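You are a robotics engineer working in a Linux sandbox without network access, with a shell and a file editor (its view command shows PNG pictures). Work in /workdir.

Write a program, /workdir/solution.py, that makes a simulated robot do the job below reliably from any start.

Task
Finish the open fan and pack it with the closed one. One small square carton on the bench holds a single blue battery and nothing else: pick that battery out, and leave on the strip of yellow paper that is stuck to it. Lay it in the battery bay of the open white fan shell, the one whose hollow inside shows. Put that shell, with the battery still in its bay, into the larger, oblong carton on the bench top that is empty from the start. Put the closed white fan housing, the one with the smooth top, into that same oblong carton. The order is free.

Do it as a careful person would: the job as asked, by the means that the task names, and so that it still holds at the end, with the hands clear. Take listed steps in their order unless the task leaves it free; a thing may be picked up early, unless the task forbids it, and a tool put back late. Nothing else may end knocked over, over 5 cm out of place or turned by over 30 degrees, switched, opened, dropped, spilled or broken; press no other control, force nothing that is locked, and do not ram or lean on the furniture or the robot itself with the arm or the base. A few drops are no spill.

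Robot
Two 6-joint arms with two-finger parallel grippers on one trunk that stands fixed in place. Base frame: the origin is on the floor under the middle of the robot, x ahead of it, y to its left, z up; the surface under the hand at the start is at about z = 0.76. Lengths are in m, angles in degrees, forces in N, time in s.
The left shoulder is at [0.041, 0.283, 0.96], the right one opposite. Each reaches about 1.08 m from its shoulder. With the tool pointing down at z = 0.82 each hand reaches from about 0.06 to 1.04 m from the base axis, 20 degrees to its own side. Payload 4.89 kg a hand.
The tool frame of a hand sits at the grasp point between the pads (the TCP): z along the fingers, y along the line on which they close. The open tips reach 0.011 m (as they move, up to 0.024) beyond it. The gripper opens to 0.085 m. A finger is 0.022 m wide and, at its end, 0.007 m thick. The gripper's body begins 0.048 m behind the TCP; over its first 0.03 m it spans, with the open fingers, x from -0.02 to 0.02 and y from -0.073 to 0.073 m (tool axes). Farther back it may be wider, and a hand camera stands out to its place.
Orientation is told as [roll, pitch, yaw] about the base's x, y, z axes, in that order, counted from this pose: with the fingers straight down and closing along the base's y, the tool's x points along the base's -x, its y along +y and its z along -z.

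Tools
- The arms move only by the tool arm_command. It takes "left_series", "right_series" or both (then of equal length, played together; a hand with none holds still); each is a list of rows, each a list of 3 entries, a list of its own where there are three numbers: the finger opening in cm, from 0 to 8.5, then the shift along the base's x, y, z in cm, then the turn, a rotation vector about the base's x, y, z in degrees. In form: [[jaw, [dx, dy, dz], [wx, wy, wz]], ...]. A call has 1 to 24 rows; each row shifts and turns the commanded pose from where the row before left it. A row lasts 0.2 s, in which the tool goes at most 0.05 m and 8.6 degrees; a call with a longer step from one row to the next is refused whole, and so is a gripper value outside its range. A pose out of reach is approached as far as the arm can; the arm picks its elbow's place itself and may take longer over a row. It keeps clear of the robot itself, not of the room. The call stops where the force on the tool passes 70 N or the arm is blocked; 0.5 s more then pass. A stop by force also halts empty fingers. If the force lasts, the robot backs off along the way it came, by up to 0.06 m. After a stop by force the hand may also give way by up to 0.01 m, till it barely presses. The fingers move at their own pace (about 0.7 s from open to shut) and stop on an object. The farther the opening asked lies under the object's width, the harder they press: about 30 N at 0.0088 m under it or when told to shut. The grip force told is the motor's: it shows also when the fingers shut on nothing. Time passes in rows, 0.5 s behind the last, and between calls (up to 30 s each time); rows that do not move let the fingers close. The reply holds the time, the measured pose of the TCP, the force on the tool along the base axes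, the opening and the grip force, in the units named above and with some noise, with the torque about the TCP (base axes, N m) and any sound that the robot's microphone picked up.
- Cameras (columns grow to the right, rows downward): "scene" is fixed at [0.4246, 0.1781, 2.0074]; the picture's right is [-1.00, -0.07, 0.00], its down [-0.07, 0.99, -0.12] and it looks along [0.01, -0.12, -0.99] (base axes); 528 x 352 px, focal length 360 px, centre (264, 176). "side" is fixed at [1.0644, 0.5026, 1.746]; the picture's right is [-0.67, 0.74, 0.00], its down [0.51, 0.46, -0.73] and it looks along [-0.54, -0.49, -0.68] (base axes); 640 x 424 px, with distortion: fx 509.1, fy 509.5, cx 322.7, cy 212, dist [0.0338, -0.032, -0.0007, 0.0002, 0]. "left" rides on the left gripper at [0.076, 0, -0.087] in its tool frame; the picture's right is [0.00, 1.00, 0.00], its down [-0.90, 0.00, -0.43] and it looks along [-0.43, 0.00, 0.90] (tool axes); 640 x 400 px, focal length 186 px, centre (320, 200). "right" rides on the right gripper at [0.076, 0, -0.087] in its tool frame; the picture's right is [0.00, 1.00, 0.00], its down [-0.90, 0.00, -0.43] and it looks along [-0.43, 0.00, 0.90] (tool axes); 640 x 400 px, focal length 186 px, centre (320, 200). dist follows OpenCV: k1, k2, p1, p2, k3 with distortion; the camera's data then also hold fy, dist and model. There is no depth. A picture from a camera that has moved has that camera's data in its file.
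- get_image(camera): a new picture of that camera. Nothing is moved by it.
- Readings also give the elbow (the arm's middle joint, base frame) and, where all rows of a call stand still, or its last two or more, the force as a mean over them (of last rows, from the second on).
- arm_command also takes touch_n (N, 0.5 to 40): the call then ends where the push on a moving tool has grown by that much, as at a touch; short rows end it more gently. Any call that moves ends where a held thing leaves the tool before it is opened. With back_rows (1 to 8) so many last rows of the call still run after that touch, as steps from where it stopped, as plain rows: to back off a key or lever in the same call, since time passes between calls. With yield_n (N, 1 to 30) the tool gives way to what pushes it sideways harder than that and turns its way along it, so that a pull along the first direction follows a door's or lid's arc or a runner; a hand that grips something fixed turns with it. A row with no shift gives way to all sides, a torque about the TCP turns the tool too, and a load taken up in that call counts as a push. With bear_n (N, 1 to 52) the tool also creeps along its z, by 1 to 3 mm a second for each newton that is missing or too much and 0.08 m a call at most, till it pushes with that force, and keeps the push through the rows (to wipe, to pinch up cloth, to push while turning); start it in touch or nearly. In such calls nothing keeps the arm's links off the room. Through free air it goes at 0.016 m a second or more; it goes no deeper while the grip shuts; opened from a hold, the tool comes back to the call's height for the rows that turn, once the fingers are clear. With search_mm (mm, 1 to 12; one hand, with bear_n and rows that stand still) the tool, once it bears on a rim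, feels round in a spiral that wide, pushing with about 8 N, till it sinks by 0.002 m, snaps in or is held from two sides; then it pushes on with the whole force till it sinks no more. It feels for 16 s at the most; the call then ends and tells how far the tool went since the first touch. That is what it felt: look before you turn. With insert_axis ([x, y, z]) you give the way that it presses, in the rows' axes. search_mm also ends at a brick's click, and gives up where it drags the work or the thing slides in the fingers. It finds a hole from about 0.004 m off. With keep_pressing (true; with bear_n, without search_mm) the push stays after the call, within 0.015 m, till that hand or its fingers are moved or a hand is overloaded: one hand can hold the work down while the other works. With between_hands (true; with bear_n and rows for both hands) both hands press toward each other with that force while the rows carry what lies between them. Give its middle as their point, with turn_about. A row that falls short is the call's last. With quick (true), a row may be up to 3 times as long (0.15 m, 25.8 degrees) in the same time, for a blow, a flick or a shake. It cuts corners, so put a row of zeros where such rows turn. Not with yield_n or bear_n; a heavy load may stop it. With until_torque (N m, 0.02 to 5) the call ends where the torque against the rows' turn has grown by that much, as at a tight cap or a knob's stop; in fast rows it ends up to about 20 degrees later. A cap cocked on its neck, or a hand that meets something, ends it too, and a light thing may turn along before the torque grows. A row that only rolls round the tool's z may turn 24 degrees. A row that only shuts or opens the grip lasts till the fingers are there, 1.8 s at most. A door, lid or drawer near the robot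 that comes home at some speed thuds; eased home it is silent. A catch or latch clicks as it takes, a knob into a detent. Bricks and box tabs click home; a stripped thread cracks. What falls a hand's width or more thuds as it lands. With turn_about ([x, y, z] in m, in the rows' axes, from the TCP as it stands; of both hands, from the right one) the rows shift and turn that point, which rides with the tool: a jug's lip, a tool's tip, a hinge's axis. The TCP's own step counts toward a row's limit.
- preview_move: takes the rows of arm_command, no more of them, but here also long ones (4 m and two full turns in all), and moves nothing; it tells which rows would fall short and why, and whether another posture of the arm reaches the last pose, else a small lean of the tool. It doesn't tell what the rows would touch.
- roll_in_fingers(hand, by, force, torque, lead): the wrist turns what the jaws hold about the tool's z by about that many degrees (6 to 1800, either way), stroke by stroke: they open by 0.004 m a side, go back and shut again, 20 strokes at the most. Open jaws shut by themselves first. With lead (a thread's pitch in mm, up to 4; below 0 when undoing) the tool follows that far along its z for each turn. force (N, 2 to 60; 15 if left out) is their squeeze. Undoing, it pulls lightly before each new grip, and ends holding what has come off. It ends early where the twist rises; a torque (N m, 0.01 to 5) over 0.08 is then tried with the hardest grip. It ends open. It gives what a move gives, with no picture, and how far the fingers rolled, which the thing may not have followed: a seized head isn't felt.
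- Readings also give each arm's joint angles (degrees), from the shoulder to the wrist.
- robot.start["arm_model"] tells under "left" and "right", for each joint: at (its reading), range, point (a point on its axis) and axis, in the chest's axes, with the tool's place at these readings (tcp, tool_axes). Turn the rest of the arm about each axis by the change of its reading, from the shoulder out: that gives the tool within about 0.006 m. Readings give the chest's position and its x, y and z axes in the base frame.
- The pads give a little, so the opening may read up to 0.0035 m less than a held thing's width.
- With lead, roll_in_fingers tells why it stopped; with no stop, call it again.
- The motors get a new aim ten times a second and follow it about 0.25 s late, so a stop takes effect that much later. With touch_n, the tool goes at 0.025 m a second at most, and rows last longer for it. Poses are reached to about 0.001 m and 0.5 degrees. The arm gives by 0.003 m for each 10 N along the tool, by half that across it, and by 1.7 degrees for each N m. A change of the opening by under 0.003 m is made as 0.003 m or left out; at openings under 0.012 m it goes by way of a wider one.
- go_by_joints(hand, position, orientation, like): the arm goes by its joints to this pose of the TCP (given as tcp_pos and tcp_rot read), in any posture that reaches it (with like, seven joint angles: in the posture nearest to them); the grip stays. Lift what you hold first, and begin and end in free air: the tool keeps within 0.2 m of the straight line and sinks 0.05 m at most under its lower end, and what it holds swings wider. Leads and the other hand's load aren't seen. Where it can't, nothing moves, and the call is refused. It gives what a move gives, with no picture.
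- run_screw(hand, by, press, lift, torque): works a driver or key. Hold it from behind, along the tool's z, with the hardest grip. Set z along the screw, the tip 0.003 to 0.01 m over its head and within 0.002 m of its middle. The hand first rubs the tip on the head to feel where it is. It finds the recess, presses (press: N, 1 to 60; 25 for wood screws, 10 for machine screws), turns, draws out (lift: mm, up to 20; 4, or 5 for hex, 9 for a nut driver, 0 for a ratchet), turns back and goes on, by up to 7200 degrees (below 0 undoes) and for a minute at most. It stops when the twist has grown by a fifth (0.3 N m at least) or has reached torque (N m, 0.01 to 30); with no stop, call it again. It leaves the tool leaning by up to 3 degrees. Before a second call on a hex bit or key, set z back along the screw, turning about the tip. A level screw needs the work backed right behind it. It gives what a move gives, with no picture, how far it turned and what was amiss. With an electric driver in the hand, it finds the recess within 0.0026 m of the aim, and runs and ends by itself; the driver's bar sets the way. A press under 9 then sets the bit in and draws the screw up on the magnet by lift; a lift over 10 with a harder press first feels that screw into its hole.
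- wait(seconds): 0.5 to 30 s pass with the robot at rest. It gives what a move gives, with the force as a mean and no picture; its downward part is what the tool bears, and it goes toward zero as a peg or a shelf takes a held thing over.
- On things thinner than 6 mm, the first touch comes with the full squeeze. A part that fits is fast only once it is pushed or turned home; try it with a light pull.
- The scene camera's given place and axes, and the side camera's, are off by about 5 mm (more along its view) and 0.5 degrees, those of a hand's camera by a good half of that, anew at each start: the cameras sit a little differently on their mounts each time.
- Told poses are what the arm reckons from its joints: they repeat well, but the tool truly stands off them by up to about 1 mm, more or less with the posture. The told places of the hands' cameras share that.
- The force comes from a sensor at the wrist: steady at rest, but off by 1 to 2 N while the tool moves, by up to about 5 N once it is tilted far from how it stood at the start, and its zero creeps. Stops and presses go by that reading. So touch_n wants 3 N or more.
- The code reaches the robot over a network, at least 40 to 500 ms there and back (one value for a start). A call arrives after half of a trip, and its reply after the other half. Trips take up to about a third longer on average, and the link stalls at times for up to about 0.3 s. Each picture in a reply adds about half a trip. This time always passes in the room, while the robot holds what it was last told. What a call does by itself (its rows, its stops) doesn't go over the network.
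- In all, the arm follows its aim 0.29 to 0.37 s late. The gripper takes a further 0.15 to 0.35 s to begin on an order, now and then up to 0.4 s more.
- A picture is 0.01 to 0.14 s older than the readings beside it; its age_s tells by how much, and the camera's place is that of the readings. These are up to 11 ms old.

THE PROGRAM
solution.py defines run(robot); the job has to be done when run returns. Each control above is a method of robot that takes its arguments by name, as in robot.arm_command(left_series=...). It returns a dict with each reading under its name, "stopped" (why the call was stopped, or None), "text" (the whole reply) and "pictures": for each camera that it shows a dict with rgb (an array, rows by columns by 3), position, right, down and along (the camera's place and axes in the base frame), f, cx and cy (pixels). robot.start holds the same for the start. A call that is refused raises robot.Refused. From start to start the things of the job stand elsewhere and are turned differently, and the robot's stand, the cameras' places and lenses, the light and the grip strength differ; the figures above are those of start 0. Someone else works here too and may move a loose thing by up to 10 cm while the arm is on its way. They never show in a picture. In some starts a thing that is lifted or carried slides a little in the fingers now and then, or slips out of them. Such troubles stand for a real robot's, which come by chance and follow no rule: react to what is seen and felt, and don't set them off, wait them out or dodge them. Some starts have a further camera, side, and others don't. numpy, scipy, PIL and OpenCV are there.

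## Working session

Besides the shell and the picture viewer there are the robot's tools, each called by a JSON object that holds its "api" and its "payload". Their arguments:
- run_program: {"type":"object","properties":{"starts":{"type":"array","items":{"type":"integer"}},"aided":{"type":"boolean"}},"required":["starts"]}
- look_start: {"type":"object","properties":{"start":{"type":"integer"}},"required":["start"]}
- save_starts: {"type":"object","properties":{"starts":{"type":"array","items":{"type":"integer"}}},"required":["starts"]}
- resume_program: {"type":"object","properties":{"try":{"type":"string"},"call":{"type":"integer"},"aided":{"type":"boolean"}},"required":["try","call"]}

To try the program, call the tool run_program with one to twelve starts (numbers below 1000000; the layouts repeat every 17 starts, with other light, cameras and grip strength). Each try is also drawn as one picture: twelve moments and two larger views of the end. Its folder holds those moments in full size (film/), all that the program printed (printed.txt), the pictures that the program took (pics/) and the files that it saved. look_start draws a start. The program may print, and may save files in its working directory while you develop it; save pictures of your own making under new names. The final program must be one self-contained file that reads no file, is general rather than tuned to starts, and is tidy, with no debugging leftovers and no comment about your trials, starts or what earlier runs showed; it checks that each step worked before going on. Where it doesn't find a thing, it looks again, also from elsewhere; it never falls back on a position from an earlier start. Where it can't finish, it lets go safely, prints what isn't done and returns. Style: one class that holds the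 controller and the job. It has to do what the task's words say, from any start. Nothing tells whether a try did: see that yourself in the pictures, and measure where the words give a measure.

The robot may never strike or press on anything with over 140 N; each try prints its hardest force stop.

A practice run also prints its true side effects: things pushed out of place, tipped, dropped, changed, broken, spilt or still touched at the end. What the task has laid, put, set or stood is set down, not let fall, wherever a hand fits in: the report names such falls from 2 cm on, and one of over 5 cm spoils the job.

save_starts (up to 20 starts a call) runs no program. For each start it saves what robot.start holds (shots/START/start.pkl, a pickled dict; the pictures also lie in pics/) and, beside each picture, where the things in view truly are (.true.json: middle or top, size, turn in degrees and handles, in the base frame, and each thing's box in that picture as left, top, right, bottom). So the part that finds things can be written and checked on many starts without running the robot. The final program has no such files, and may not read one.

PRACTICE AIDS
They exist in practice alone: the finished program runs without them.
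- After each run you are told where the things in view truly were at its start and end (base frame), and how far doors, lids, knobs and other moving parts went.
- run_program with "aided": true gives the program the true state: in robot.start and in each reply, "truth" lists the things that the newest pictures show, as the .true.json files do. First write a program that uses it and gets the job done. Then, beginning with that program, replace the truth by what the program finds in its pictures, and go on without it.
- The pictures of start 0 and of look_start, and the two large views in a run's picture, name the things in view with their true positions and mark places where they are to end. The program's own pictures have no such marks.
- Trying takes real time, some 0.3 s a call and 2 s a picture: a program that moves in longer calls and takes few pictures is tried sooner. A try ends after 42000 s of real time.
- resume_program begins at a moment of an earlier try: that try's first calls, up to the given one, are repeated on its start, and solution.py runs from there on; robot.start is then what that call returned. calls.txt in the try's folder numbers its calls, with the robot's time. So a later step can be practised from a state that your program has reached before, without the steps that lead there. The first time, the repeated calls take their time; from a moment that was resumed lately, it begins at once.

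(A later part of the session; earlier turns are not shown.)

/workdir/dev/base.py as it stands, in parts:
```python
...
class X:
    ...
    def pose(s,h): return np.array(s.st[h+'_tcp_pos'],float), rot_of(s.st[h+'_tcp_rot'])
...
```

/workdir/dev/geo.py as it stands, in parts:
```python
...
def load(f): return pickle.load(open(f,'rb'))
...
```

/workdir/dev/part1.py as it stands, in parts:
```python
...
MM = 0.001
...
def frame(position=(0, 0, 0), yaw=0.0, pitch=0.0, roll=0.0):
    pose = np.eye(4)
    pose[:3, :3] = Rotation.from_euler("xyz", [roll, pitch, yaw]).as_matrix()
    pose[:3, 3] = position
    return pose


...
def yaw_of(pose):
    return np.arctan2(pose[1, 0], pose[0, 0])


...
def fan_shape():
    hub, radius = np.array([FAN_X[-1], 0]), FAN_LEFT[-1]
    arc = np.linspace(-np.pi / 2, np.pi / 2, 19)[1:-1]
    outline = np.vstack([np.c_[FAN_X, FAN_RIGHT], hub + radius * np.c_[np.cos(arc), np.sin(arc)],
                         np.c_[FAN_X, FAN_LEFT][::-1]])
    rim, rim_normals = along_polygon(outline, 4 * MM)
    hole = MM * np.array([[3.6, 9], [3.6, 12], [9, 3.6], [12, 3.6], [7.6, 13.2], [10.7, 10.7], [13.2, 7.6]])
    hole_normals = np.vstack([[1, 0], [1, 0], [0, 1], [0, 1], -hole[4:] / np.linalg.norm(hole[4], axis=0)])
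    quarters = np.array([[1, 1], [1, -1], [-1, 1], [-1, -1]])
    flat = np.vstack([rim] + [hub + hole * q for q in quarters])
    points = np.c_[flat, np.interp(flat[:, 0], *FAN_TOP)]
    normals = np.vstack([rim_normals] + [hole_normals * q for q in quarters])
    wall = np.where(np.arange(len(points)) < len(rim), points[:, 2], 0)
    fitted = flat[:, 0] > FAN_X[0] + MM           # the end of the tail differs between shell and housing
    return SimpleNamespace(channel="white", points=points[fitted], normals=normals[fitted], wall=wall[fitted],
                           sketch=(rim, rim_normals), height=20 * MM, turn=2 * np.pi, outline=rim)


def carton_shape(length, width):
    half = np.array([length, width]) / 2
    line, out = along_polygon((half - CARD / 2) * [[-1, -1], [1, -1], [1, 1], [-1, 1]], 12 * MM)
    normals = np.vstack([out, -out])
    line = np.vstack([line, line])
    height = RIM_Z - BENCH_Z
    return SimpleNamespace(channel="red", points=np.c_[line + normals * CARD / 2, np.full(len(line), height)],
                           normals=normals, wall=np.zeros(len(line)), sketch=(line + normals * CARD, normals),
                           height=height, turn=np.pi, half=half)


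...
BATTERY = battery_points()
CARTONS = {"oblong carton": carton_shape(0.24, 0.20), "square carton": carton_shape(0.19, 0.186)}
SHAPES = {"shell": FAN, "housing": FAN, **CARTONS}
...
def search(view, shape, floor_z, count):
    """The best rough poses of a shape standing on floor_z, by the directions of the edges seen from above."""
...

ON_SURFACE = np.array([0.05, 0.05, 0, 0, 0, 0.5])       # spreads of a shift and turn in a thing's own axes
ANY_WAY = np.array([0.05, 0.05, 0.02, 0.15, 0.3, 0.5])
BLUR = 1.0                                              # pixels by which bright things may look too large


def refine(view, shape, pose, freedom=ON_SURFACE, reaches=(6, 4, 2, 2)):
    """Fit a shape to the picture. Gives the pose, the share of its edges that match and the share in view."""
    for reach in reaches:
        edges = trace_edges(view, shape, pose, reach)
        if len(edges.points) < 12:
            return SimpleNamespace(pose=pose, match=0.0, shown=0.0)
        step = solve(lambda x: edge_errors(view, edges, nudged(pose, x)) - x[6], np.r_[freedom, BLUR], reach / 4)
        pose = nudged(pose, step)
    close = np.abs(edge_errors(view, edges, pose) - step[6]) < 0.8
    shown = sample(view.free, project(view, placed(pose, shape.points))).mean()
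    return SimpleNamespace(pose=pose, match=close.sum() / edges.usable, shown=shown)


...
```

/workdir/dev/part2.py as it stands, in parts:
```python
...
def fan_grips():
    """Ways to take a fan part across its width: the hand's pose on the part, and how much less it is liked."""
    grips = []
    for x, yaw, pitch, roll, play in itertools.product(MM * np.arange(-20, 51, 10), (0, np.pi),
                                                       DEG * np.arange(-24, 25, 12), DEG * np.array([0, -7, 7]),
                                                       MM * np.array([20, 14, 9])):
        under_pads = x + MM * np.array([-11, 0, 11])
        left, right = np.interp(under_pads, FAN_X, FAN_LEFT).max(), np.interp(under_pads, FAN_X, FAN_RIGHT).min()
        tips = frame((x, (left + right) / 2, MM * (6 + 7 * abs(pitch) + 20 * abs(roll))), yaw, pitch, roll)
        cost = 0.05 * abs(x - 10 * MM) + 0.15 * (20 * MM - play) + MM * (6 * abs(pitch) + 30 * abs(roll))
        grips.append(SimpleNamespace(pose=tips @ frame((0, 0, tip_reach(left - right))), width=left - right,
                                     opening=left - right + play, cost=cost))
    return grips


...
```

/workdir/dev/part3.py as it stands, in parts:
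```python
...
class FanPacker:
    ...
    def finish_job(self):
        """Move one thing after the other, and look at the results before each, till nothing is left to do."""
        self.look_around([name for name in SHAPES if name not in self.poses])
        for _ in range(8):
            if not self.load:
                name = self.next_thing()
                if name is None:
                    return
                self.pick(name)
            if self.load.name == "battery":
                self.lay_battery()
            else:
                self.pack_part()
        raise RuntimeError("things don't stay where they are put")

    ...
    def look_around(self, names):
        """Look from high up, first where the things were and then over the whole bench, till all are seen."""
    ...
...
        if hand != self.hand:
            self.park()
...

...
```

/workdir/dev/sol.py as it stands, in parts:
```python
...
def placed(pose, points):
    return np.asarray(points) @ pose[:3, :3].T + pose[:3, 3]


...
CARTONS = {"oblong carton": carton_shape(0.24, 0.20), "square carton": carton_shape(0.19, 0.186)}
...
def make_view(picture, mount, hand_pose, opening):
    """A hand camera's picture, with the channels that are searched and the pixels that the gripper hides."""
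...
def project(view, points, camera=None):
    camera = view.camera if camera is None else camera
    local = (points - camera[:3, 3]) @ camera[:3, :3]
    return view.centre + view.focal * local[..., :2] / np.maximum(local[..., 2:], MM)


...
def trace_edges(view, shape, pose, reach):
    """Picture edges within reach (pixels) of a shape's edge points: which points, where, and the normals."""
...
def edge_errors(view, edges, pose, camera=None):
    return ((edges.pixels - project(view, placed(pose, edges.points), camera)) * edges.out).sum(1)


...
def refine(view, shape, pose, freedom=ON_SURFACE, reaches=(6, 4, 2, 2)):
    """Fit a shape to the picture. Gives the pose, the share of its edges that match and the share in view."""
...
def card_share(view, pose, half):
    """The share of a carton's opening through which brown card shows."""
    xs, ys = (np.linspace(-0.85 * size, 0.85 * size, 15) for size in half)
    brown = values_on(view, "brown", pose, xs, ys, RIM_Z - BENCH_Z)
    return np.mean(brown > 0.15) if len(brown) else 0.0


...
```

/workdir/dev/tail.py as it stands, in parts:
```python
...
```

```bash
        """Check from just above a fan part that it still lies there, and take its pose from this picture."""
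        expected = self.poses[name]
        if not self.spot(self.look(), name) or apart(expected, self.poses[name]) > 6 * MM:
            raise RuntimeError(f"the {name} isn't where it was")

    def spot(self, view, name):
        """Look for a thing in a picture, first where it was. Notes its pose and tells whether it is there."""
        if name == "battery":
            return self.spot_battery(view)
        pose = self.recognise(view, name, self.poses[name], 0.3) if name in self.poses else None
        if pose is None:
            found = (self.recognise(view, name, guess, 0.6) for guess in search(view, SHAPES[name], BENCH_Z, 4))
            pose = next((pose for pose in found if pose is not None), None)
        if pose is not None:
            self.note(name, pose)
        return pose is not None

    def recognise(self, view, name, guess, least_shown):
        """The thing's pose if the picture shows it near the guess, else None."""
        shape = SHAPES[name]
        z = BENCH_Z if name in CARTONS else self.floor_z(guess)
        fit = refine(view, shape, frame((*guess[:2, 3], z), yaw_of(guess)))
        if shape is FAN and fit.match < 0.9:          # it may lie on something, or lean on it
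            leaning = refine(view, shape, guess, ANY_WAY, (10, 8, 6, 4, 2, 2))
            if leaning.match > fit.match + 0.15:
                fit = leaning
        if fit.match < MATCH or fit.shown < least_shown:
            return None
        if name in CARTONS:
            wrong = card_share(view, fit.pose, shape.half) < (0.3 if name in self.poses else 0.8)
        else:
            shade = hollow_shade(view, fit.pose)
            wrong = shade > 0.8 if name == "shell" else shade < 0.8
        return None if wrong else fit.pose

    def spot_battery(self, view):
        """The battery is the single one in the square carton; later, the nearest one that isn't another."""
        found = [pose for pose in lying_batteries(view, self.battery_z)
                 if all(apart(pose, other) > 0.03 for other in self.other_batteries)]
        if "battery" in self.poses:
            last = self.poses["battery"]
            ours = sorted((pose for pose in found if apart(pose, last) < 0.25), key=lambda pose: apart(pose, last))[:1]
        else:
            ours = [pose for pose in found if self.inside("square carton", pose)]
        if len(ours) != 1:
            return False
        self.poses["battery"] = ours[0]
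        self.other_batteries += [pose for pose in found if pose is not ours[0]]
        return True

    def note(self, name, pose):
        """Keep a thing's new pose. What lay in it is expected to have gone along."""
        if name in CARTONS and name in self.poses:
            old = self.poses[name]
            pose = pose @ frame(yaw=np.pi * (pose[:3, 0] @ old[:3, 0] < 0))
            if apart(old, pose) > 10 * MM:
                for other in [other for other in self.poses if other not in CARTONS]:
                    if self.inside(name, self.poses[other]):
                        self.poses[other] = pose @ np.linalg.inv(old) @ self.poses[other]
        if name == "shell" and self.done["battery"]:
            self.poses["battery"] = pose @ SEAT
        self.poses[name] = pose

    def calibrate_camera(self):
        """Find how the camera sits on its mount, from three pictures of the shell with the hand turned."""
        shell = self.poses.pop("shell")
        self.opening = FULLY_OPEN
        above = frame((*shell[:2, 3], 0.89))
        straight = arm_posture(self.hand, above)[2]
        yaw = yaw_of(shell) + np.pi * (abs(wrapped(yaw_of(shell) - straight)) > np.pi / 2)
        views = [self.look(drawn_in(self.hand, above @ frame(yaw=yaw + turn) @ frame((0.055, 0, 0))))
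                 for turn in DEG * np.array([-80, 0, 80])]
        mount, shell, match = calibrate(views, shell)
        if match < MATCH:
            raise RuntimeError("the pictures for calibrating the camera don't agree")
        self.mounts[self.hand], self.poses["shell"] = mount, shell

    # -------------------------------------------------------------------------------------------- moving

    def reading(self, name):
        return self.readings[f"{self.hand}_{name}"]

    def hand_pose(self):
        return frame(self.reading("tcp_pos"), *np.radians(self.reading("tcp_rot"))[::-1])

    def gripping(self):
        return self.reading("grasp_force") > 3

    def use(self, hand):
        """Make this the hand at work, with the other one out of its way and its camera calibrated."""
        if hand != self.hand:
            self.park()
            self.hand = hand
        if hand not in self.mounts and "shell" in self.poses:
            self.calibrate_camera()

    def park(self):
        self.rise()
        self.opening = FULLY_OPEN
        self.move(drawn_in(self.hand, frame((*self.hand_pose()[:2, 3], 1.0), yaw_of(self.hand_pose()))))
        self.move(frame((0.25, 0.7 * SIDES[self.hand], 1.1)))

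    def rise(self):
        """Come up to the travelling height; empty fingers first back away along their length."""
        pose = self.hand_pose()
        if pose[2, 3] < self.raised(pose)[2, 3] - 10 * MM:
            opening = self.opening
            if not self.load:
                self.opening = self.reading("gripper_width")
                pose = pose @ POISE
                self.move(pose, pace=15 * MM)
            self.move(self.raised(pose), pace=25 * MM)
            self.opening = opening

    def travel(self, goal):
        self.rise()
        self.move(goal, pace=35 * MM if self.load else 48 * MM)

    def lower(self, goal, spare=2 * MM):
        """Go down to a pose, feeling for anything in the way; a touch within spare of it is no hindrance."""
        if self.move(goal, pace=10 * MM, touch=4) and self.hand_pose()[2, 3] > goal[2, 3] + spare:
            raise RuntimeError("the hand met something on its way down")

    def move(self, goal, pace=48 * MM, touch=None):
        """Go straight to a pose by at most pace a row, turning the way that the wrist allows.

        With touch (N) the move ends at a touch, and tells whether it did.
        """
        ends = []
        for pose in (self.hand_pose(), goal):
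            roll, pitch, _ = Rotation.from_matrix(pose[:3, :3]).as_euler("xyz")
            ends.append(np.r_[pose[:3, 3], roll, pitch, sum(arm_posture(self.hand, pose)[1:])])
        change = ends[1] - ends[0]
        rows = max(np.linalg.norm(change[:3]) / pace, np.linalg.norm(change[3:]) / (8 * DEG), 1) * (1 if touch else 1.5)
        calls = int(np.ceil(rows / 24))
        share = np.linspace(0, 1, int(np.ceil(rows / calls)) + 1)
        if not touch:
            share = share ** 2 * (3 - 2 * share)
        for call in range(calls):
            path = ends[0] + change * (call + share[:, None]) / calls
            turns = Rotation.from_euler("xyz", path[:, 3:])
            stopped = self.play(np.diff(path[:, :3], axis=0), (turns[1:] * turns[:-1].inv()).as_rotvec(), touch)
            if stopped and touch:
                return True
            if stopped:
                raise RuntimeError(f"the arm stopped ({stopped})")
        if np.linalg.norm(self.hand_pose()[:3, 3] - goal[:3, 3]) > 8 * MM:
            raise RuntimeError("the arm fell short of its aim")
        return False

    def set_opening(self, opening):
        self.opening = opening
        self.play(np.zeros((4, 3)), np.zeros((4, 3)))

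    def play(self, shifts, turns, touch=None):
        """Send one call to the arm and check that the load is still there. Gives why the call stopped, or None."""
        jaw = float(100 * min(self.opening, FULLY_OPEN))
        rows = [[jaw, (100 * shift).tolist(), (turn / DEG).tolist()] for shift, turn in zip(shifts, turns)]
        options = {"touch_n": touch} if touch else {}
        self.readings = self.robot.arm_command(**{f"{self.hand}_series": rows}, **options)
        if self.load and not self.gripping():
            name = self.load.name
            self.unload()
            raise RuntimeError(f"the {name} slipped out of the fingers")
        return self.readings["stopped"]

    def unload(self):
        """Note that the load now lies under the hand."""
        pose = self.hand_pose() @ self.load.pose
        self.note(self.load.name, frame((*pose[:2, 3], self.floor_z(pose)), yaw_of(pose)))
        self.load = None


def run(robot):
    FanPacker(robot).work()
EOF
python3 - <<'EOF'
s=open('/workdir/dev/part1.py').read()
s=s.replace('''    for block in gripper_blocks(opening):
        hull = cv2.convexHull(project(view, placed(hand_pose, block)).clip(-5000, 5000).astype(np.int32))
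        cv2.fillConvexPoly(view.free, hull, 0)
    view.free = cv2.erode(view.free, np.ones((5, 5), np.uint8), borderValue=0).astype(np.float32)
    return view
''','''    for block in gripper_blocks(opening):
        hide(view, placed(hand_pose, block))
    return view


def hide(view, points):
    """Mark the pixels behind the convex hull of these points as hidden."""
    hull = cv2.convexHull(project(view, points).clip(-5000, 5000).astype(np.int32))
    cv2.fillConvexPoly(view.free, hull, 0)
    cv2.polylines(view.free, [hull], True, 0, 5)
''')
s=s.replace("free=np.ones(rgb.shape[:2], np.uint8))","\n                           free=np.pad(np.ones(np.subtract(red.shape, 4), np.float32), 2))").replace("(red + 20), \n","(red + 20),\n")
s=s.replace('''def calibrate(views, pose):''','''IN_FINGERS = np.array([0.02, 0.001, 0.005, 0.03, 0.2, 0.03])


def held_battery(view, expected):
    """The pose of the battery between the fingers, or None if the picture doesn't show it there."""
    middle = project(view, expected[:3, 3])
    patches = [patch for patch in blue_patches(view) if np.abs(patch - middle).max(1).min() < 25]
    fit = fit_battery(view, np.vstack(patches), expected, IN_FINGERS) if patches else None
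    return fit.pose if fit and fit.error < 2.5 else None


def held_fan(view, expected):
    """The pose of a fan part between the fingers, also after it has slid, or None if it doesn't show there."""
    for slide, pitch in itertools.product(MM * np.array([0, -12, 12, -24, 24]), DEG * np.array([0, -12, 12])):
        fit = refine(view, FAN, expected @ frame((slide, 0, 0), pitch=pitch), IN_FINGERS, (12, 8, 5, 3, 2))
        if fit.match > MATCH:
            return fit.pose
    return None


def calibrate(views, pose):''')
open('/workdir/dev/part1.py','w').write(s)
EOF
cat > dev/build.sh <<'EOF'
#!/bin/bash
cd /workdir
cat dev/part1.py dev/part2.py dev/part3.py > dev/sol.py
cp dev/sol.py solution.py
if [ "$1" = dbg ]; then cat dev/tail.py >> solution.py; fi
python3 -c "import ast;ast.parse(open('solution.py').read())" && wc -l solution.py
EOF
chmod +x dev/build.sh
cat > dev/tail.py <<'EOF'


# ---- dev logger
import pickle, time, traceback
_N={'shell':'fan shell','housing':'closed fan housing','oblong carton':'torn carton','square carton':'small carton','battery':'taped coiled-lead battery'}
class Dbg(FanPacker):
    def __init__(s,robot):
        super().__init__(robot); s.L=open('log.txt','w'); s.n=0; s.T={}; s.calls=0
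        o=robot.get_image
        class P:
            Refused=robot.Refused; start=robot.start
            def get_image(p,**k):
                r=robot.get_image(**k); s.pic=r['pictures'][k['camera']]; s.upd(r); s.calls+=1; return r
            def arm_command(p,**k):
                r=robot.arm_command(**k); s.calls+=1; return r
        s.robot=P()
    def upd(s,r):
        s.T={t['name']:t for t in (r.get('truth') or [])}
    def log(s,*a): print('%3d %5.1f'%(s.calls,s.readings['time_s']),*a,file=s.L,flush=True)
    def fmt(s,p):
        e=Rotation.from_matrix(p[:3,:3]).as_euler('xyz',degrees=True); return '[%.1f %.1f %.1f | %.1f %.1f %.1f]'%(*(p[:3,3]*1000),*e)
    def err(s,name,p):
        t=s.T.get(_N[name])
        if not t: return ''
        q=frame(t['centre'],np.radians(t['yaw']+(90 if name in CARTONS else 0)))
        if name in('shell','housing'): q=q@frame((-0.0069,0.0057,-0.013))
        if name in CARTONS: q[2,3]=0.76
        e=np.linalg.inv(q)@p; per=90 if name=='square carton' else 360 if name in('shell','housing') else 180
        return 'ERR(%.1f %.1f %.1f %.1f) tilt %s'%(*(e[:3,3]*1000),(np.degrees(yaw_of(e))+per/2)%per-per/2,t.get('tilt'))
    def look(s,pose=None):
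        if pose is not None: s.travel(pose)
        before=s.load.pose.copy() if s.load else None
        v=super().look(); s.n+=1
        pickle.dump(dict(pic={k:(cv2.imencode('.png',x)[1] if k=='rgb' else x) for k,x in s.pic.items()},hand=s.hand,hp=s.hand_pose(),w=s.reading('gripper_width'),mount=s.mounts.get(s.hand,np.zeros(6)),poses=dict(s.poses),load=(s.load.name,before) if s.load else None,truth=s.T),open('v%02d.pkl'%s.n,'wb'))
        s.log('LOOK',s.n,s.hand,s.fmt(s.hand_pose()),*(('load',s.fmt(s.load.pose),'SAME' if (before==s.load.pose).all() else '',s.err(s.load.name,s.hand_pose()@s.load.pose)) if s.load else ()))
        return v
    def spot(s,v,name):
        r=super().spot(v,name); s.log('   spot',name,*((s.fmt(s.poses[name]),s.err(name,s.poses[name])) if r else ('NO',))); return r
    def battery_seated(s,v):
        r=super().battery_seated(v); s.log('   seated',r,s.fmt(np.linalg.inv(s.poses['shell'])@s.poses['battery']) if r else ''); return r
    def calibrate_camera(s):
        super().calibrate_camera(); m=s.mounts[s.hand]; s.log('   mount',np.round(m[:3]*1000,1),np.round(m[3:]/DEG,2),s.err('shell',s.poses['shell']))
    def choose_grip(s,name,hands):
        h,g=super().choose_grip(name,hands); p=s.poses[name]
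        s.log('GRIP',name,h,s.fmt(g.pose),'open %.0f w %.1f room %.1f'%(g.opening*1000,g.width*1000,1000*clearance([p@g.pose],gripper_points(g.opening),s.obstacles(p,name))[0])); return h,g
    def set_down(s,places):
        p=places[0]; s.log('PLACE',s.fmt(np.linalg.inv(s.poses['oblong carton'])@p),'room %.1f'%(1000*clearance([p],s.carried_points(np.linalg.inv(s.load.pose),s.load.width),s.obstacles(p,s.load.name))[0]),'reach',s.gets_to(s.hand,s.holding_at(p)),'goal',s.fmt(s.holding_at(p))); super().set_down(places)
    def set_opening(s,o):
        super().set_opening(o); s.log('JAW %.1f -> %.1f %.1fN'%(o*1000,s.reading('gripper_width')*1000,s.reading('grasp_force')),s.fmt(s.hand_pose()),s.reading('force'))
    def play(s,a,b,touch=None):
        ld=s.load
        try: return super().play(a,b,touch)
        finally:
            if s.readings['stopped'] or (ld and not s.load): s.log('STOP',(s.readings['stopped'] or '')[:150],s.fmt(s.hand_pose()),s.reading('force'),s.reading('gripper_width'),s.reading('grasp_force'))
    def finish_job(s):
        try: super().finish_job()
        except Exception as e:
            s.log('SETBACK',e); raise
def run(robot):
    t=time.time(); d=Dbg(robot); d.work(); d.log('END real %.0f'%(time.time()-t),d.done)
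EOF
dev/build.sh dbg
cat > dev/t_plan.py <<'EOF'
import sys,time; sys.path.insert(0,'/workdir/dev')
from sol import *
from lay import layout
def fp(t): return frame((*t['centre'][:2],0.76),np.radians(t['yaw']))@frame((-0.0069,0.0057,0))
def fmt(p):
    e=Rotation.from_matrix(p[:3,:3]).as_euler('xyz',degrees=True); return '[%.0f | %.0f %.0f %.0f]'%(p[0,3]*1000,*e)
def packer(s):
    L=layout(s); J=FanPacker(SimpleNamespace(start={})); J.hand='right'
    J.poses={'shell':fp(L['fan shell']),'housing':fp(L['closed fan housing']),'oblong carton':frame((*L['torn carton']['centre'][:2],.76),np.radians(L['torn carton']['yaw']+90))}
    sh=J.poses['shell'][:3,3]-[0.42,-0.01,0.76]
    J.poses['square carton']=frame(np.array([0.385,-0.205,0.76])+sh); J.poses['battery']=frame(np.array([0.401,-0.24,0.774])+sh)
    return J
if __name__=='__main__':
  for s in range(17):
    J=packer(s); out=f'{s:2d}'; t=time.time()
    for n in ('battery','shell','housing'):
        h,g=J.choose_grip(n,SIDES); p=J.poses[n]; J.hand=h
        out+=f' {n[0]}:{h[0]}{fmt(g.pose)} p%.0f r%.0f'%((g.opening-g.width)*1000,min(99,1000*clearance([p@g.pose],gripper_points(g.opening),J.obstacles(p,n))[0]))
        J.load=SimpleNamespace(name=n,pose=np.linalg.inv(g.pose),width=g.width)
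        if n=='battery':
            r=J.release_pose(); out+=' rel%.0f/%.0f'%(tilt_of(r)/DEG,1000*clearance([r],gripper_points(.023),J.obstacles(r,'shell'))[0])
        else:
            q=J.place_in_carton(n,g.pose,g.width); out+=' >%.0f%s'%(1000*clearance([q],J.carried_points(g.pose,g.width),J.obstacles(q,n))[0],'' if J.gets_to(h,q@g.pose) else ' RELAY'); J.poses[n]=q
        J.load=None
    print(out,'%.0fs'%(time.time()-t))
EOF
python3 dev/t_plan.py
```

```text
1079 solution.py
 0 b:r[0 | -5 0 0] p10 r7 rel0/39 s:r[10 | 0 0 0] p20 r35 >11 h:r[10 | 0 0 0] p20 r99 >11 3s
 1 b:r[0 | -5 0 0] p10 r7 rel0/26 s:r[10 | 0 0 0] p20 r20 >11 h:r[10 | 0 0 180] p20 r99 >11 3s
 2 b:r[0 | -5 0 0] p10 r7 rel0/39 s:r[10 | 0 0 0] p20 r35 >11 h:r[10 | 0 0 180] p20 r99 >11 3s
 3 b:r[0 | -5 0 0] p10 r7 rel0/17 s:r[-20 | 0 0 0] p20 r8 >11 h:r[10 | 0 0 180] p20 r56 >11 3s
 4 b:r[0 | -5 0 0] p10 r7 rel0/39 s:r[10 | 0 0 0] p20 r35 >11 h:r[10 | 0 0 0] p20 r99 >11 3s
 5 b:r[0 | -5 0 0] p10 r7 rel0/9 s:r[-25 | 0 12 180] p14 r8 >11 h:r[10 | 0 0 0] p20 r99 >11 2s
 6 b:r[0 | -5 0 0] p10 r7 rel0/39 s:l[10 | 0 0 0] p20 r35 >11 h:l[10 | 0 0 180] p20 r53 >11 3s
 7 b:r[0 | -5 0 0] p10 r7 rel0/27 s:r[10 | 0 0 0] p20 r21 >11 h:r[10 | 0 0 0] p20 r99 >11 2s
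 8 b:r[0 | -5 0 0] p10 r7 rel0/15 s:r[0 | 7 0 0] p20 r9 >11 h:r[10 | 0 0 180] p20 r99 >11 3s
 9 b:r[0 | -5 0 0] p10 r7 rel0/39 s:r[10 | 0 0 0] p20 r35 >11 h:r[10 | 0 0 0] p20 r99 >11 3s
10 b:r[0 | -5 0 0] p10 r7 rel0/2 s:r[30 | 7 0 0] p20 r9 >10 h:r[10 | 0 0 0] p20 r99 >11 3s
11 b:r[0 | -5 0 0] p10 r7 rel0/39 s:r[10 | 0 0 0] p20 r35 >11 h:r[10 | 0 0 180] p20 r99 >11 3s
12 b:r[0 | -5 0 0] p10 r7 rel0/39 s:r[10 | 0 0 0] p20 r35 >11 h:r[10 | 0 0 0] p20 r99 >11 3s
13 b:r[0 | -5 0 0] p10 r7 rel0/39 s:r[10 | 0 0 0] p20 r35 >11 h:r[10 | 0 0 180] p20 r99 >11 3s
14 b:r[0 | -5 0 0] p10 r7 rel0/35 s:r[10 | 0 0 0] p20 r23 >11 h:r[10 | 0 0 180] p20 r99 >11 3s
15 b:r[0 | -5 0 0] p10 r7 rel0/39 s:r[10 | 0 0 0] p20 r35 >11 h:r[10 | 0 0 0] p20 r66 >11 3s
16 b:r[0 | -5 0 0] p10 r7 rel0/39 s:r[10 | 0 0 0] p20 r35 >11 h:r[10 | 0 0 180] p20 r99 >11 3s
```

```bash
cd /workdir && sed -i 's/MM \* (6 \* abs(pitch) + 30 \* abs(roll))/MM * (6 * abs(pitch) + 55 * abs(roll))/' dev/part2.py && dev/build.sh dbg
```

```text
1079 solution.py
```

{"api": "run_program", "payload": {"starts": [0], "aided": true}}

```text
start 0: the program ran to its end; ended at 574 s after 253 calls; force stops 0; side effects: none; picture: runs/006_start0/film.png
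truly, at the start (base frame, m): taped coiled-lead battery middle [0.401, -0.24, 0.774], turned 0.0 degrees; battery bay top [0.42, -0.01, 0.762], turned 0.0 degrees; fan shell middle [0.427, -0.016, 0.773], turned 0.0 degrees; torn carton middle [0.368, 0.321, 0.797], turned 114.0 degrees; closed fan housing middle [0.867, -0.276, 0.771], turned -73.0 degrees; battery lead middle [0.589, -0.269, 0.763]; battery lead middle [0.584, -0.537, 0.762]; fan wheel middle [0.497, -0.01, 0.772], turned to 0.0 degrees (shut 0.0, open 360.0); battery middle [0.491, -0.543, 0.769], turned -5.0 degrees; release sheet middle [0.44, -0.503, 0.76], its own corners [[0.392, -0.4, 0.76], [0.351, -0.575, 0.761], [0.488, -0.606, 0.762], [0.528, -0.431, 0.76]], 100% lying open; battery middle [0.494, -0.572, 0.769], turned 6.0 degrees
truly, at the end (base frame, m): taped coiled-lead battery middle [0.401, -0.24, 0.774], turned 0.0 degrees; battery bay top [0.42, -0.01, 0.762], turned 0.0 degrees; fan shell middle [0.427, -0.016, 0.773], turned 0.0 degrees; torn carton middle [0.368, 0.321, 0.797], turned 114.0 degrees; closed fan housing middle [0.867, -0.276, 0.771], turned -73.0 degrees; battery lead middle [0.589, -0.269, 0.763]; battery lead middle [0.584, -0.537, 0.762]; battery middle [0.491, -0.543, 0.769], turned -5.0 degrees; parts bin middle [0.539, 0.58, 0.793], turned -90.0 degrees; release sheet middle [0.44, -0.503, 0.76], its own corners [[0.392, -0.4, 0.76], [0.351, -0.575, 0.761], [0.488, -0.606, 0.762], [0.528, -0.431, 0.76]], 100% lying open; battery middle [0.494, -0.572, 0.769], turned 6.0 degrees
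truly, parts that move: fan wheel turns from 0 (shut) to 360 (open) degrees: 0 at the start, 0 to 0 on the way, 0 at the end
Setback: the square carton can't be made out from close by.
Setback: the square carton can't be made out from close by.
Setback: the square carton can't be made out from close by.
Setback: the square carton can't be made out from close by.
Setback: the square carton can't be made out from close by.
Setback: the square carton can't be made out from close by.
Setback: the square carton can't be made out from close by.
Setback: the square carton can't be made out from close by.
Setback: the square carton can't be made out from close by.
Setback: the square carton can't be made out from close by.
Setback: the square carton can't be made out from close by.
Setback: the square carton can't be made out from close by.
Not done: the battery isn't in the shell's bay; the shell isn't in the oblong carton; the housing isn't in the oblong carton.
```

```bash
cd /workdir && head -30 runs/006_start0/log.txt; ls runs/006_start0 | head -20
```

```text
  2   3.7 LOOK 1 left [459.4 -219.9 1099.9 | 0.0 0.0 0.0]
  2   3.7    spot shell [417.4 -8.4 760.0 | 0.0 0.0 -0.3] ERR(-2.7 1.9 0.0 -0.3) tilt 0
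  2   3.7    spot housing [864.7 -268.9 760.0 | 0.0 0.0 -74.0] ERR(-0.6 -5.8 2.0 -1.0) tilt 0
  2   3.7    spot oblong carton NO
  2   3.7    spot square carton [380.3 -203.0 760.0 | 0.0 0.0 1.6] ERR(-4.7 2.2 0.0 -0.4) tilt 0
  4  13.5 LOOK 2 left [427.3 -62.0 889.9 | 0.0 0.1 -80.2]
  6  17.4 LOOK 3 left [471.8 -9.1 889.7 | -0.2 -0.2 -0.4]
  8  21.6 LOOK 4 left [427.4 45.5 889.8 | 0.3 0.3 79.6]
  8  21.6    mount [-2.4  3.3  1.1] [0.04 0.01 0.03] ERR(-0.2 0.1 0.0 -0.3) tilt 0
 10  25.7 LOOK 5 left [460.3 160.2 1100.4 | -0.1 -0.3 0.0]
 10  25.7    spot oblong carton [367.9 320.6 760.0 | 0.0 0.0 23.7] ERR(0.3 0.3 0.0 -0.3) tilt 0
 12  29.2 LOOK 6 left [380.9 326.8 969.5 | 0.1 0.0 23.5]
 12  29.2    spot oblong carton [367.1 320.4 760.0 | 0.0 0.0 23.7] ERR(1.0 0.2 0.0 -0.3) tilt 0
 14  32.5 LOOK 7 left [459.9 -10.1 890.2 | -0.1 0.3 -0.2]
 14  32.5    spot shell [419.8 -10.2 760.0 | 0.0 0.0 -0.3] ERR(-0.3 0.1 0.0 -0.3) tilt 0
 14  32.5    seated False 
 16  36.9 LOOK 8 left [380.5 -217.9 969.4 | 0.2 -0.1 -88.1]
 16  36.9    spot square carton NO
 18  42.0 LOOK 9 left [380.9 -203.2 1100.7 | -0.4 -0.1 -0.1]
 18  42.0    spot square carton [383.5 -205.8 760.0 | 0.0 0.0 1.6] ERR(-1.6 -0.8 0.0 -0.4) tilt 0
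 20  46.5 LOOK 10 left [384.0 -221.3 969.9 | 0.0 0.1 -88.3]
 20  46.5    spot square carton NO
 22  51.6 LOOK 11 left [383.7 -205.1 1100.0 | 0.4 0.0 -0.4]
 22  51.6    spot square carton [383.4 -206.0 760.0 | 0.0 0.0 1.7] ERR(-1.6 -1.0 0.0 -0.3) tilt 0
 24  55.9 LOOK 12 left [383.6 -221.5 970.1 | -0.4 0.0 -87.9]
 24  55.9    spot square carton NO
 26  60.9 LOOK 13 left [383.4 -205.8 1099.9 | 0.2 -0.4 -0.3]
 26  60.9    spot square carton [383.7 -205.9 760.0 | 0.0 0.0 1.7] ERR(-1.3 -0.8 0.0 -0.3) tilt 0
 28  65.2 LOOK 14 left [384.7 -221.4 970.4 | 0.0 0.4 -88.1]
 28  65.2    spot square carton NO
calls.txt
film
film.png
log.txt
pics
printed.txt
solution.py
v01.pkl
v02.pkl
v03.pkl
v04.pkl
v05.pkl
v06.pkl
v07.pkl
v08.pkl
v09.pkl
v10.pkl
v100.pkl
v101.pkl
v102.pkl
```

```bash
cd /workdir && cat > dev/vv.py <<'EOF'
import sys,pickle,glob; sys.path.insert(0,'/workdir/dev')
from sol import *
NM={'shell':'fan shell','housing':'closed fan housing','oblong carton':'torn carton','square carton':'small carton','battery':'taped coiled-lead battery'}
def lv(run,n):
    d=pickle.load(open(glob.glob(f'/workdir/runs/{run}*/v{n:02d}.pkl')[0],'rb')); d['pic']['rgb']=cv2.imdecode(d['pic']['rgb'],1)
    d['v']=make_view(d['pic'],d['mount'],d['hp'],d['w']); return SimpleNamespace(**d)
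def fmt(p):
    e=Rotation.from_matrix(p[:3,:3]).as_euler('xyz',degrees=True); return '[%.1f %.1f %.1f | %.1f %.1f %.1f]'%(*(p[:3,3]*1000),*e)
def draw(d,items=(),k=1.5,mask=False):
    im=cv2.resize(d.pic['rgb'][:,:,::-1].copy(),None,fx=k,fy=k,interpolation=cv2.INTER_CUBIC)
    if mask: im[cv2.resize(d.v.free,None,fx=k,fy=k)<0.5,0]+=60
    for pts,col in items:
        for p in (pts if pts.shape[1]==2 else project(d.v,pts)): cv2.circle(im,tuple(np.clip((p+0.5)*k-0.5,-9999,9999).round().astype(int)),1,col,-1)
    return im
def tile(ims,out,cols=2):
    while len(ims)%cols: ims.append(np.zeros_like(ims[0]))
    cv2.imwrite(out,np.vstack([np.hstack(ims[i:i+cols]) for i in range(0,len(ims),cols)]))
if __name__=='__main__':
    tile([draw(lv(sys.argv[1],int(n)),k=float(sys.argv[3])) for n in sys.argv[4:]],'/workdir/dev/t1.png',int(sys.argv[2]))
EOF
cd dev && python3 - <<'EOF'
from vv import *
d=lv('006',10); sh=CARTONS['square carton']; f=refine(d.v,sh,d.poses['square carton']); print(fmt(f.pose),f.match,f.shown,card_share(d.v,f.pose,sh.half), d.truth['small carton'])
e=trace_edges(d.v,sh,f.pose,2); r=edge_errors(d.v,e,f.pose); print(np.round(r,1))
cv2.imwrite('t1.png',draw(d,[(placed(f.pose,sh.points),(0,0,255)),(e.pixels,(255,255,0))],2))
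EOF
```

```text
[383.8 -204.2 760.0 | 0.0 0.0 1.6] 0.6239316239316239 0.9703523 0.9555555555555556 {'name': 'small carton', 'centre': [0.385, -0.205, 0.798], 'size': [0.186, 0.19, 0.076], 'yaw': -88.0, 'tilt': 0, 'foot_top_z': [0.76, 0.836]}
[ 1.2  1.   1.   1.   0.9  1.   1.   1.   1.   1.1  1.1  1.1  1.1  1.1
  0.7  0.6  0.7  0.6  0.8  0.7  0.6  0.7  0.8  0.8  0.9  0.7  0.9  0.8
 -0.5 -0.5 -0.5 -0.5 -0.5 -0.5 -0.5 -0.5 -0.5 -0.5 -0.5 -0.5 -0.5 -0.5
 -0.5  0.4  0.5  0.6  0.4  0.5  0.5  0.3  0.4  0.3  0.2  0.4  0.3  0.4
  0.4 -1.2 -1.2 -1.2 -1.2 -1.2 -1.  -1.  -1.  -1.  -1.  -1.  -1.  -1.
 -1.  -1.  -0.3 -0.9 -0.8 -0.9 -0.9 -1.1 -1.1 -1.1 -1.2 -1.2 -1.3 -1.4
 -1.4 -1.7 -1.5 -1.8 -0.6 -0.7 -0.7 -0.8 -0.8 -0.7 -0.7 -0.7 -0.7 -0.7
 -0.7 -0.8 -0.8 -0.7 -0.8 -1.4 -1.2 -1.1 -1.2 -1.1 -1.  -0.9 -0.9 -1.1
 -0.9 -0.9 -0.9 -0.8 -0.6]
```

View /workdir/dev/t1.png

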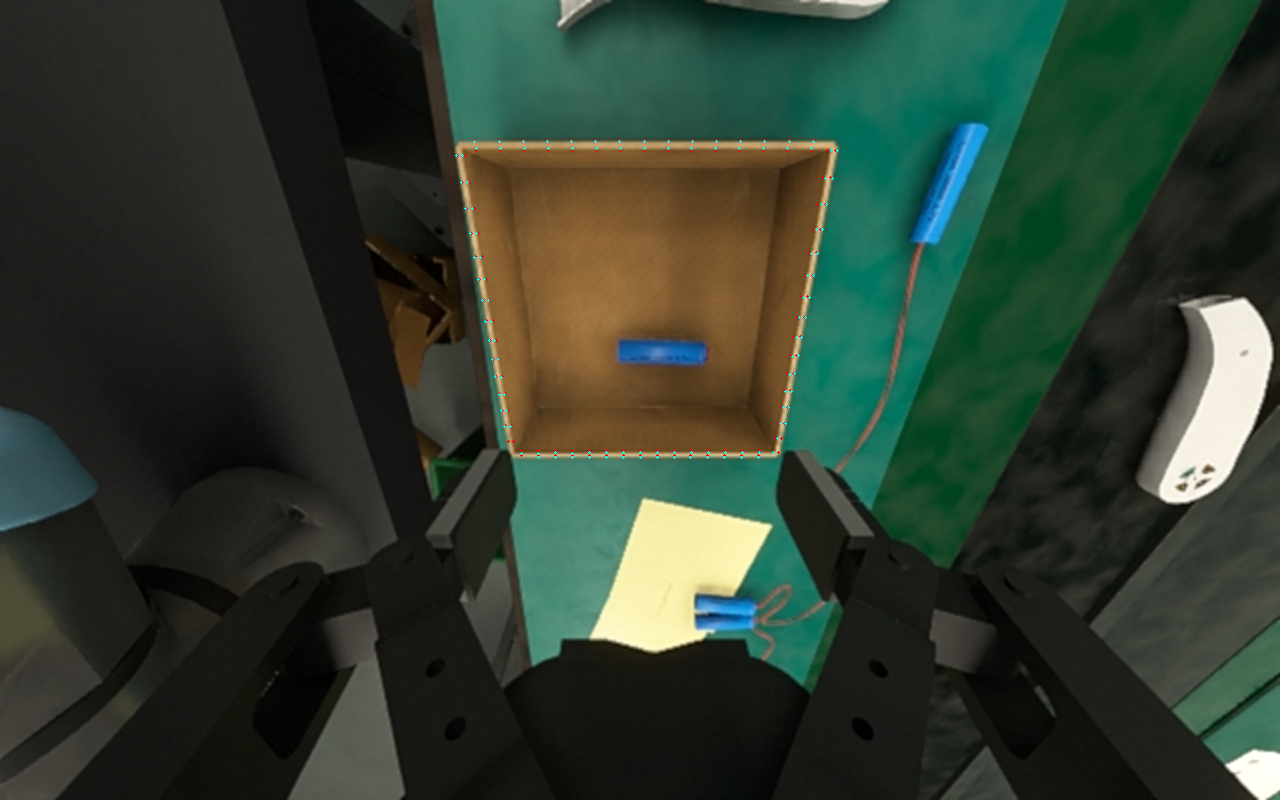

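```bash
cd /workdir && python3 - <<'EOF'
s=open('dev/part1.py').read()
s=s.replace('''ON_SURFACE = np.array([0.05, 0.05, 0, 0, 0, 0.5])       # spreads of a shift and turn in a thing's own axes
ANY_WAY''','''ON_SURFACE = np.array([0.05, 0.05, 0, 0, 0, 0.5])       # spreads of a shift and turn in a thing's own axes
UPRIGHT = np.array([0.05, 0.05, 0.001, 0, 0, 0.5])
ANY_WAY''')
s=s.replace("def refine(view, shape, pose, freedom=ON_SURFACE, reaches=(6, 4, 2, 2)):","def refine(view, shape, pose, freedom=UPRIGHT, reaches=(6, 4, 2, 2)):")
s=s.replace("close = np.abs(edge_errors(view, edges, pose) - step[6]) < 0.8","close = np.abs(edge_errors(view, edges, pose) - step[6]) < shape.tolerance")
s=s.replace("sketch=(rim, rim_normals), height=20 * MM, turn=2 * np.pi, outline=rim)","sketch=(rim, rim_normals), height=20 * MM, turn=2 * np.pi, tolerance=0.8, outline=rim)")
s=s.replace("height=height, turn=np.pi, half=half)","height=height, turn=np.pi, tolerance=1.2, half=half)")
s=s.replace('"square carton": carton_shape(0.19, 0.186)}','"square carton": carton_shape(0.189, 0.187)}')
open('dev/part1.py','w').write(s)
s=open('dev/part3.py').read()
s=s.replace('''        fit = refine(view, shape, frame((*guess[:2, 3], z), yaw_of(guess)))
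''','''        fit = refine(view, shape, frame((*guess[:2, 3], z), yaw_of(guess)))
        if abs(fit.pose[2, 3] - z) < 6 * MM:
            fit.pose[2, 3] = z
''')
s=s.replace('''        self.look_around([name for name in SHAPES if name not in self.poses])
''','''        if not self.mounts:
            self.use("right")
        self.look_around([name for name in SHAPES if name not in self.poses])
''')
open('dev/part3.py','w').write(s)
s=open('dev/tail.py').read()
s=s.replace("class Dbg(","MAX_SETBACKS=5\nclass Dbg(")
open('dev/tail.py','w').write(s)
EOF
dev/build.sh dbg; cd dev; cat > t_c.py <<'EOF'
from vv import *
from geo import load
def hp(st,h='right'):
    r=np.radians(st[h+'_tcp_rot']); return frame(st[h+'_tcp_pos'],r[2],r[1],r[0])
for R in sorted(glob.glob('/workdir/runs/005_*'))[::2]:
    m=np.load(R+'/m.npy'); out=R[-2:]
    for n in ('A','B','C','bat'):
        d=load(f'{R}/a_{n}.pkl'); v=make_view(d['pic'],m,hp(d['st']),.085); out+=f' |{n}'
        for nm in ('shell','oblong carton','square carton'):
            sh=SHAPES[nm]; out+=' '+nm[:2]+':'
            for g in search(v,sh,.76,4):
                f=refine(v,sh,g); 
                T=[d['truth'][NM[k]]['centre'] for k in ((nm,'housing') if nm=='shell' else (nm,)) if NM[k] in d['truth']]
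                ok=any(np.linalg.norm(f.pose[:2,3]-t[:2])<0.015 for t in T)
                if ok or f.match>0.55: out+=('%.2f(%.0f) ' if ok else 'X%.2f(%.0f) ')%(f.match,(f.pose[2,3]-.76)*1000)+('' if ok else 's%.1f '%f.shown)
    print(out)
EOF
python3 t_c.py
```

```text
1085 solution.py
18 |A sh:X1.00(6) s1.0 1.00(1)  ob:0.99(-1)  sq:0.99(3)  |B sh:1.00(4) 0.37(-1) 1.00(0)  ob:1.00(1)  sq:0.99(5) X0.75(25) s1.0  |C sh:0.99(-2)  ob: sq: |bat sh:0.98(-1)  ob:X0.67(3) s0.5  sq:0.96(-0) 
22 |A sh:1.00(0)  ob:1.00(3) 0.58(4)  sq:0.99(2)  |B sh:1.00(1)  ob:1.00(2) X0.56(2) s1.0 X0.57(18) s1.0  sq:0.97(2) X0.56(-2) s1.0  |C sh:1.00(2) 1.00(1)  ob: sq: |bat sh:0.97(1)  ob:X0.68(3) s0.5 X0.64(1) s0.5  sq:0.99(0) X0.61(0) s0.9 X0.67(0) s0.6 
25 |A sh:1.00(0) X0.65(-69) s1.0  ob:1.00(4)  sq:0.99(3)  |B sh:1.00(-1) X0.96(15) s1.0  ob:1.00(2)  sq:0.99(1) X0.75(23) s1.0  |C sh:1.00(3)  ob: sq: |bat sh:0.98(2)  ob:X0.62(1) s0.5 X0.65(1) s0.6  sq:X0.57(2) s0.9 1.00(2) X0.62(0) s0.6 
28 |A sh:1.00(1)  ob:1.00(4) X0.68(-17) s1.0  sq:0.98(2)  |B sh:0.96(6) 1.00(2)  ob:1.00(2) X0.55(-3) s0.9  sq:0.98(0) 0.51(3) X0.80(23) s1.0  |C sh:0.98(3)  ob: sq: |bat sh:0.99(1)  ob:X0.62(0) s0.6 X0.64(2) s0.6  sq:1.00(1) X0.66(-0) s0.6 X0.72(-0) s0.6 
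33 |A sh:X1.00(-1) s1.0 1.00(0)  ob:1.00(2)  sq:0.99(2)  |B sh:1.00(0)  ob:1.00(2) X0.56(2) s1.0  sq:0.97(3) X0.75(22) s1.0  |C sh:1.00(-1)  ob: sq: |bat sh:0.97(2)  ob:X0.73(3) s0.5 X0.68(0) s0.6 X0.65(1) s0.5  sq:0.99(1) X0.58(1) s0.9 X0.69(1) s0.6 
```

{"api": "run_program", "payload": {"starts": [0], "aided": true}}

```text
start 0: the program ran to its end; ended at 220 s after 101 calls; force stops 0; side effects: none; picture: runs/007_start0/film.png
truly, at the start (base frame, m): taped coiled-lead battery middle [0.401, -0.24, 0.774], turned 0.0 degrees; battery bay top [0.42, -0.01, 0.762], turned 0.0 degrees; fan shell middle [0.427, -0.016, 0.773], turned 0.0 degrees; torn carton middle [0.368, 0.321, 0.797], turned 114.0 degrees; closed fan housing middle [0.867, -0.276, 0.771], turned -73.0 degrees; battery lead middle [0.589, -0.269, 0.763]; battery lead middle [0.584, -0.537, 0.762]; fan wheel middle [0.497, -0.01, 0.772], turned to 0.0 degrees (shut 0.0, open 360.0); battery middle [0.491, -0.543, 0.769], turned -5.0 degrees; release sheet middle [0.44, -0.503, 0.76], its own corners [[0.392, -0.4, 0.76], [0.351, -0.575, 0.761], [0.488, -0.606, 0.762], [0.528, -0.431, 0.76]], 100% lying open; battery middle [0.494, -0.572, 0.769], turned 6.0 degrees
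truly, at the end (base frame, m): taped coiled-lead battery middle [0.388, 0.353, 0.776], turned -39.0 degrees; battery bay top [0.398, 0.347, 0.766], turned -36.0 degrees; fan shell middle [0.401, 0.338, 0.777], turned -36.0 degrees; torn carton middle [0.368, 0.321, 0.797], turned 114.0 degrees; closed fan housing middle [0.338, 0.303, 0.777], turned 144.0 degrees; fan wheel middle [0.278, 0.339, 0.776], turned to -1.7 degrees (shut 0.0, open 360.0); fan wheel middle [0.46, 0.301, 0.776], turned to 0.6 degrees (shut 0.0, open 360.0); parts bin middle [0.539, 0.58, 0.793], turned -90.0 degrees
truly, parts that move: fan wheel turns from 0 (shut) to 360 (open) degrees: 0 at the start, 0 to 0.7 on the way, 0.1 at the end; fan wheel turns from 0 (shut) to 360 (open) degrees: -0.8 at the start, -0.8 to -0.8 on the way, -0.8 at the end; fan wheel turns from 0 (shut) to 360 (open) degrees: 0.6 at the start, 0.6 to 0.6 on the way, 0.6 at the end; fan wheel turns from 0 (shut) to 360 (open) degrees: -1.7 at the start, -1.7 to -1.7 on the way, -1.7 at the end; fan wheel turns from 0 (shut) to 360 (open) degrees: -1.7 at the start, -1.7 to -1.7 on the way, -1.7 at the end; fan wheel turns from 0 (shut) to 360 (open) degrees: -1.7 at the start, -1.7 to -1.7 on the way, -1.7 at the end; fan wheel turns from 0 (shut) to 360 (open) degrees: -1.7 at the start, -1.7 to -1.7 on the way, -1.7 at the end; fan wheel turns from 0 (shut) to 360 (open) degrees: -1.7 at the start, -1.7 to -1.7 on the way, -1.7 at the end
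Setback: the arm fell short of its aim.
Setback: the arm fell short of its aim.
Setback: the arm fell short of its aim.
Setback: the arm fell short of its aim.
Setback: the arm fell short of its aim.
Setback while withdrawing: the arm fell short of its aim.
Not done: the housing isn't in the oblong carton.
```

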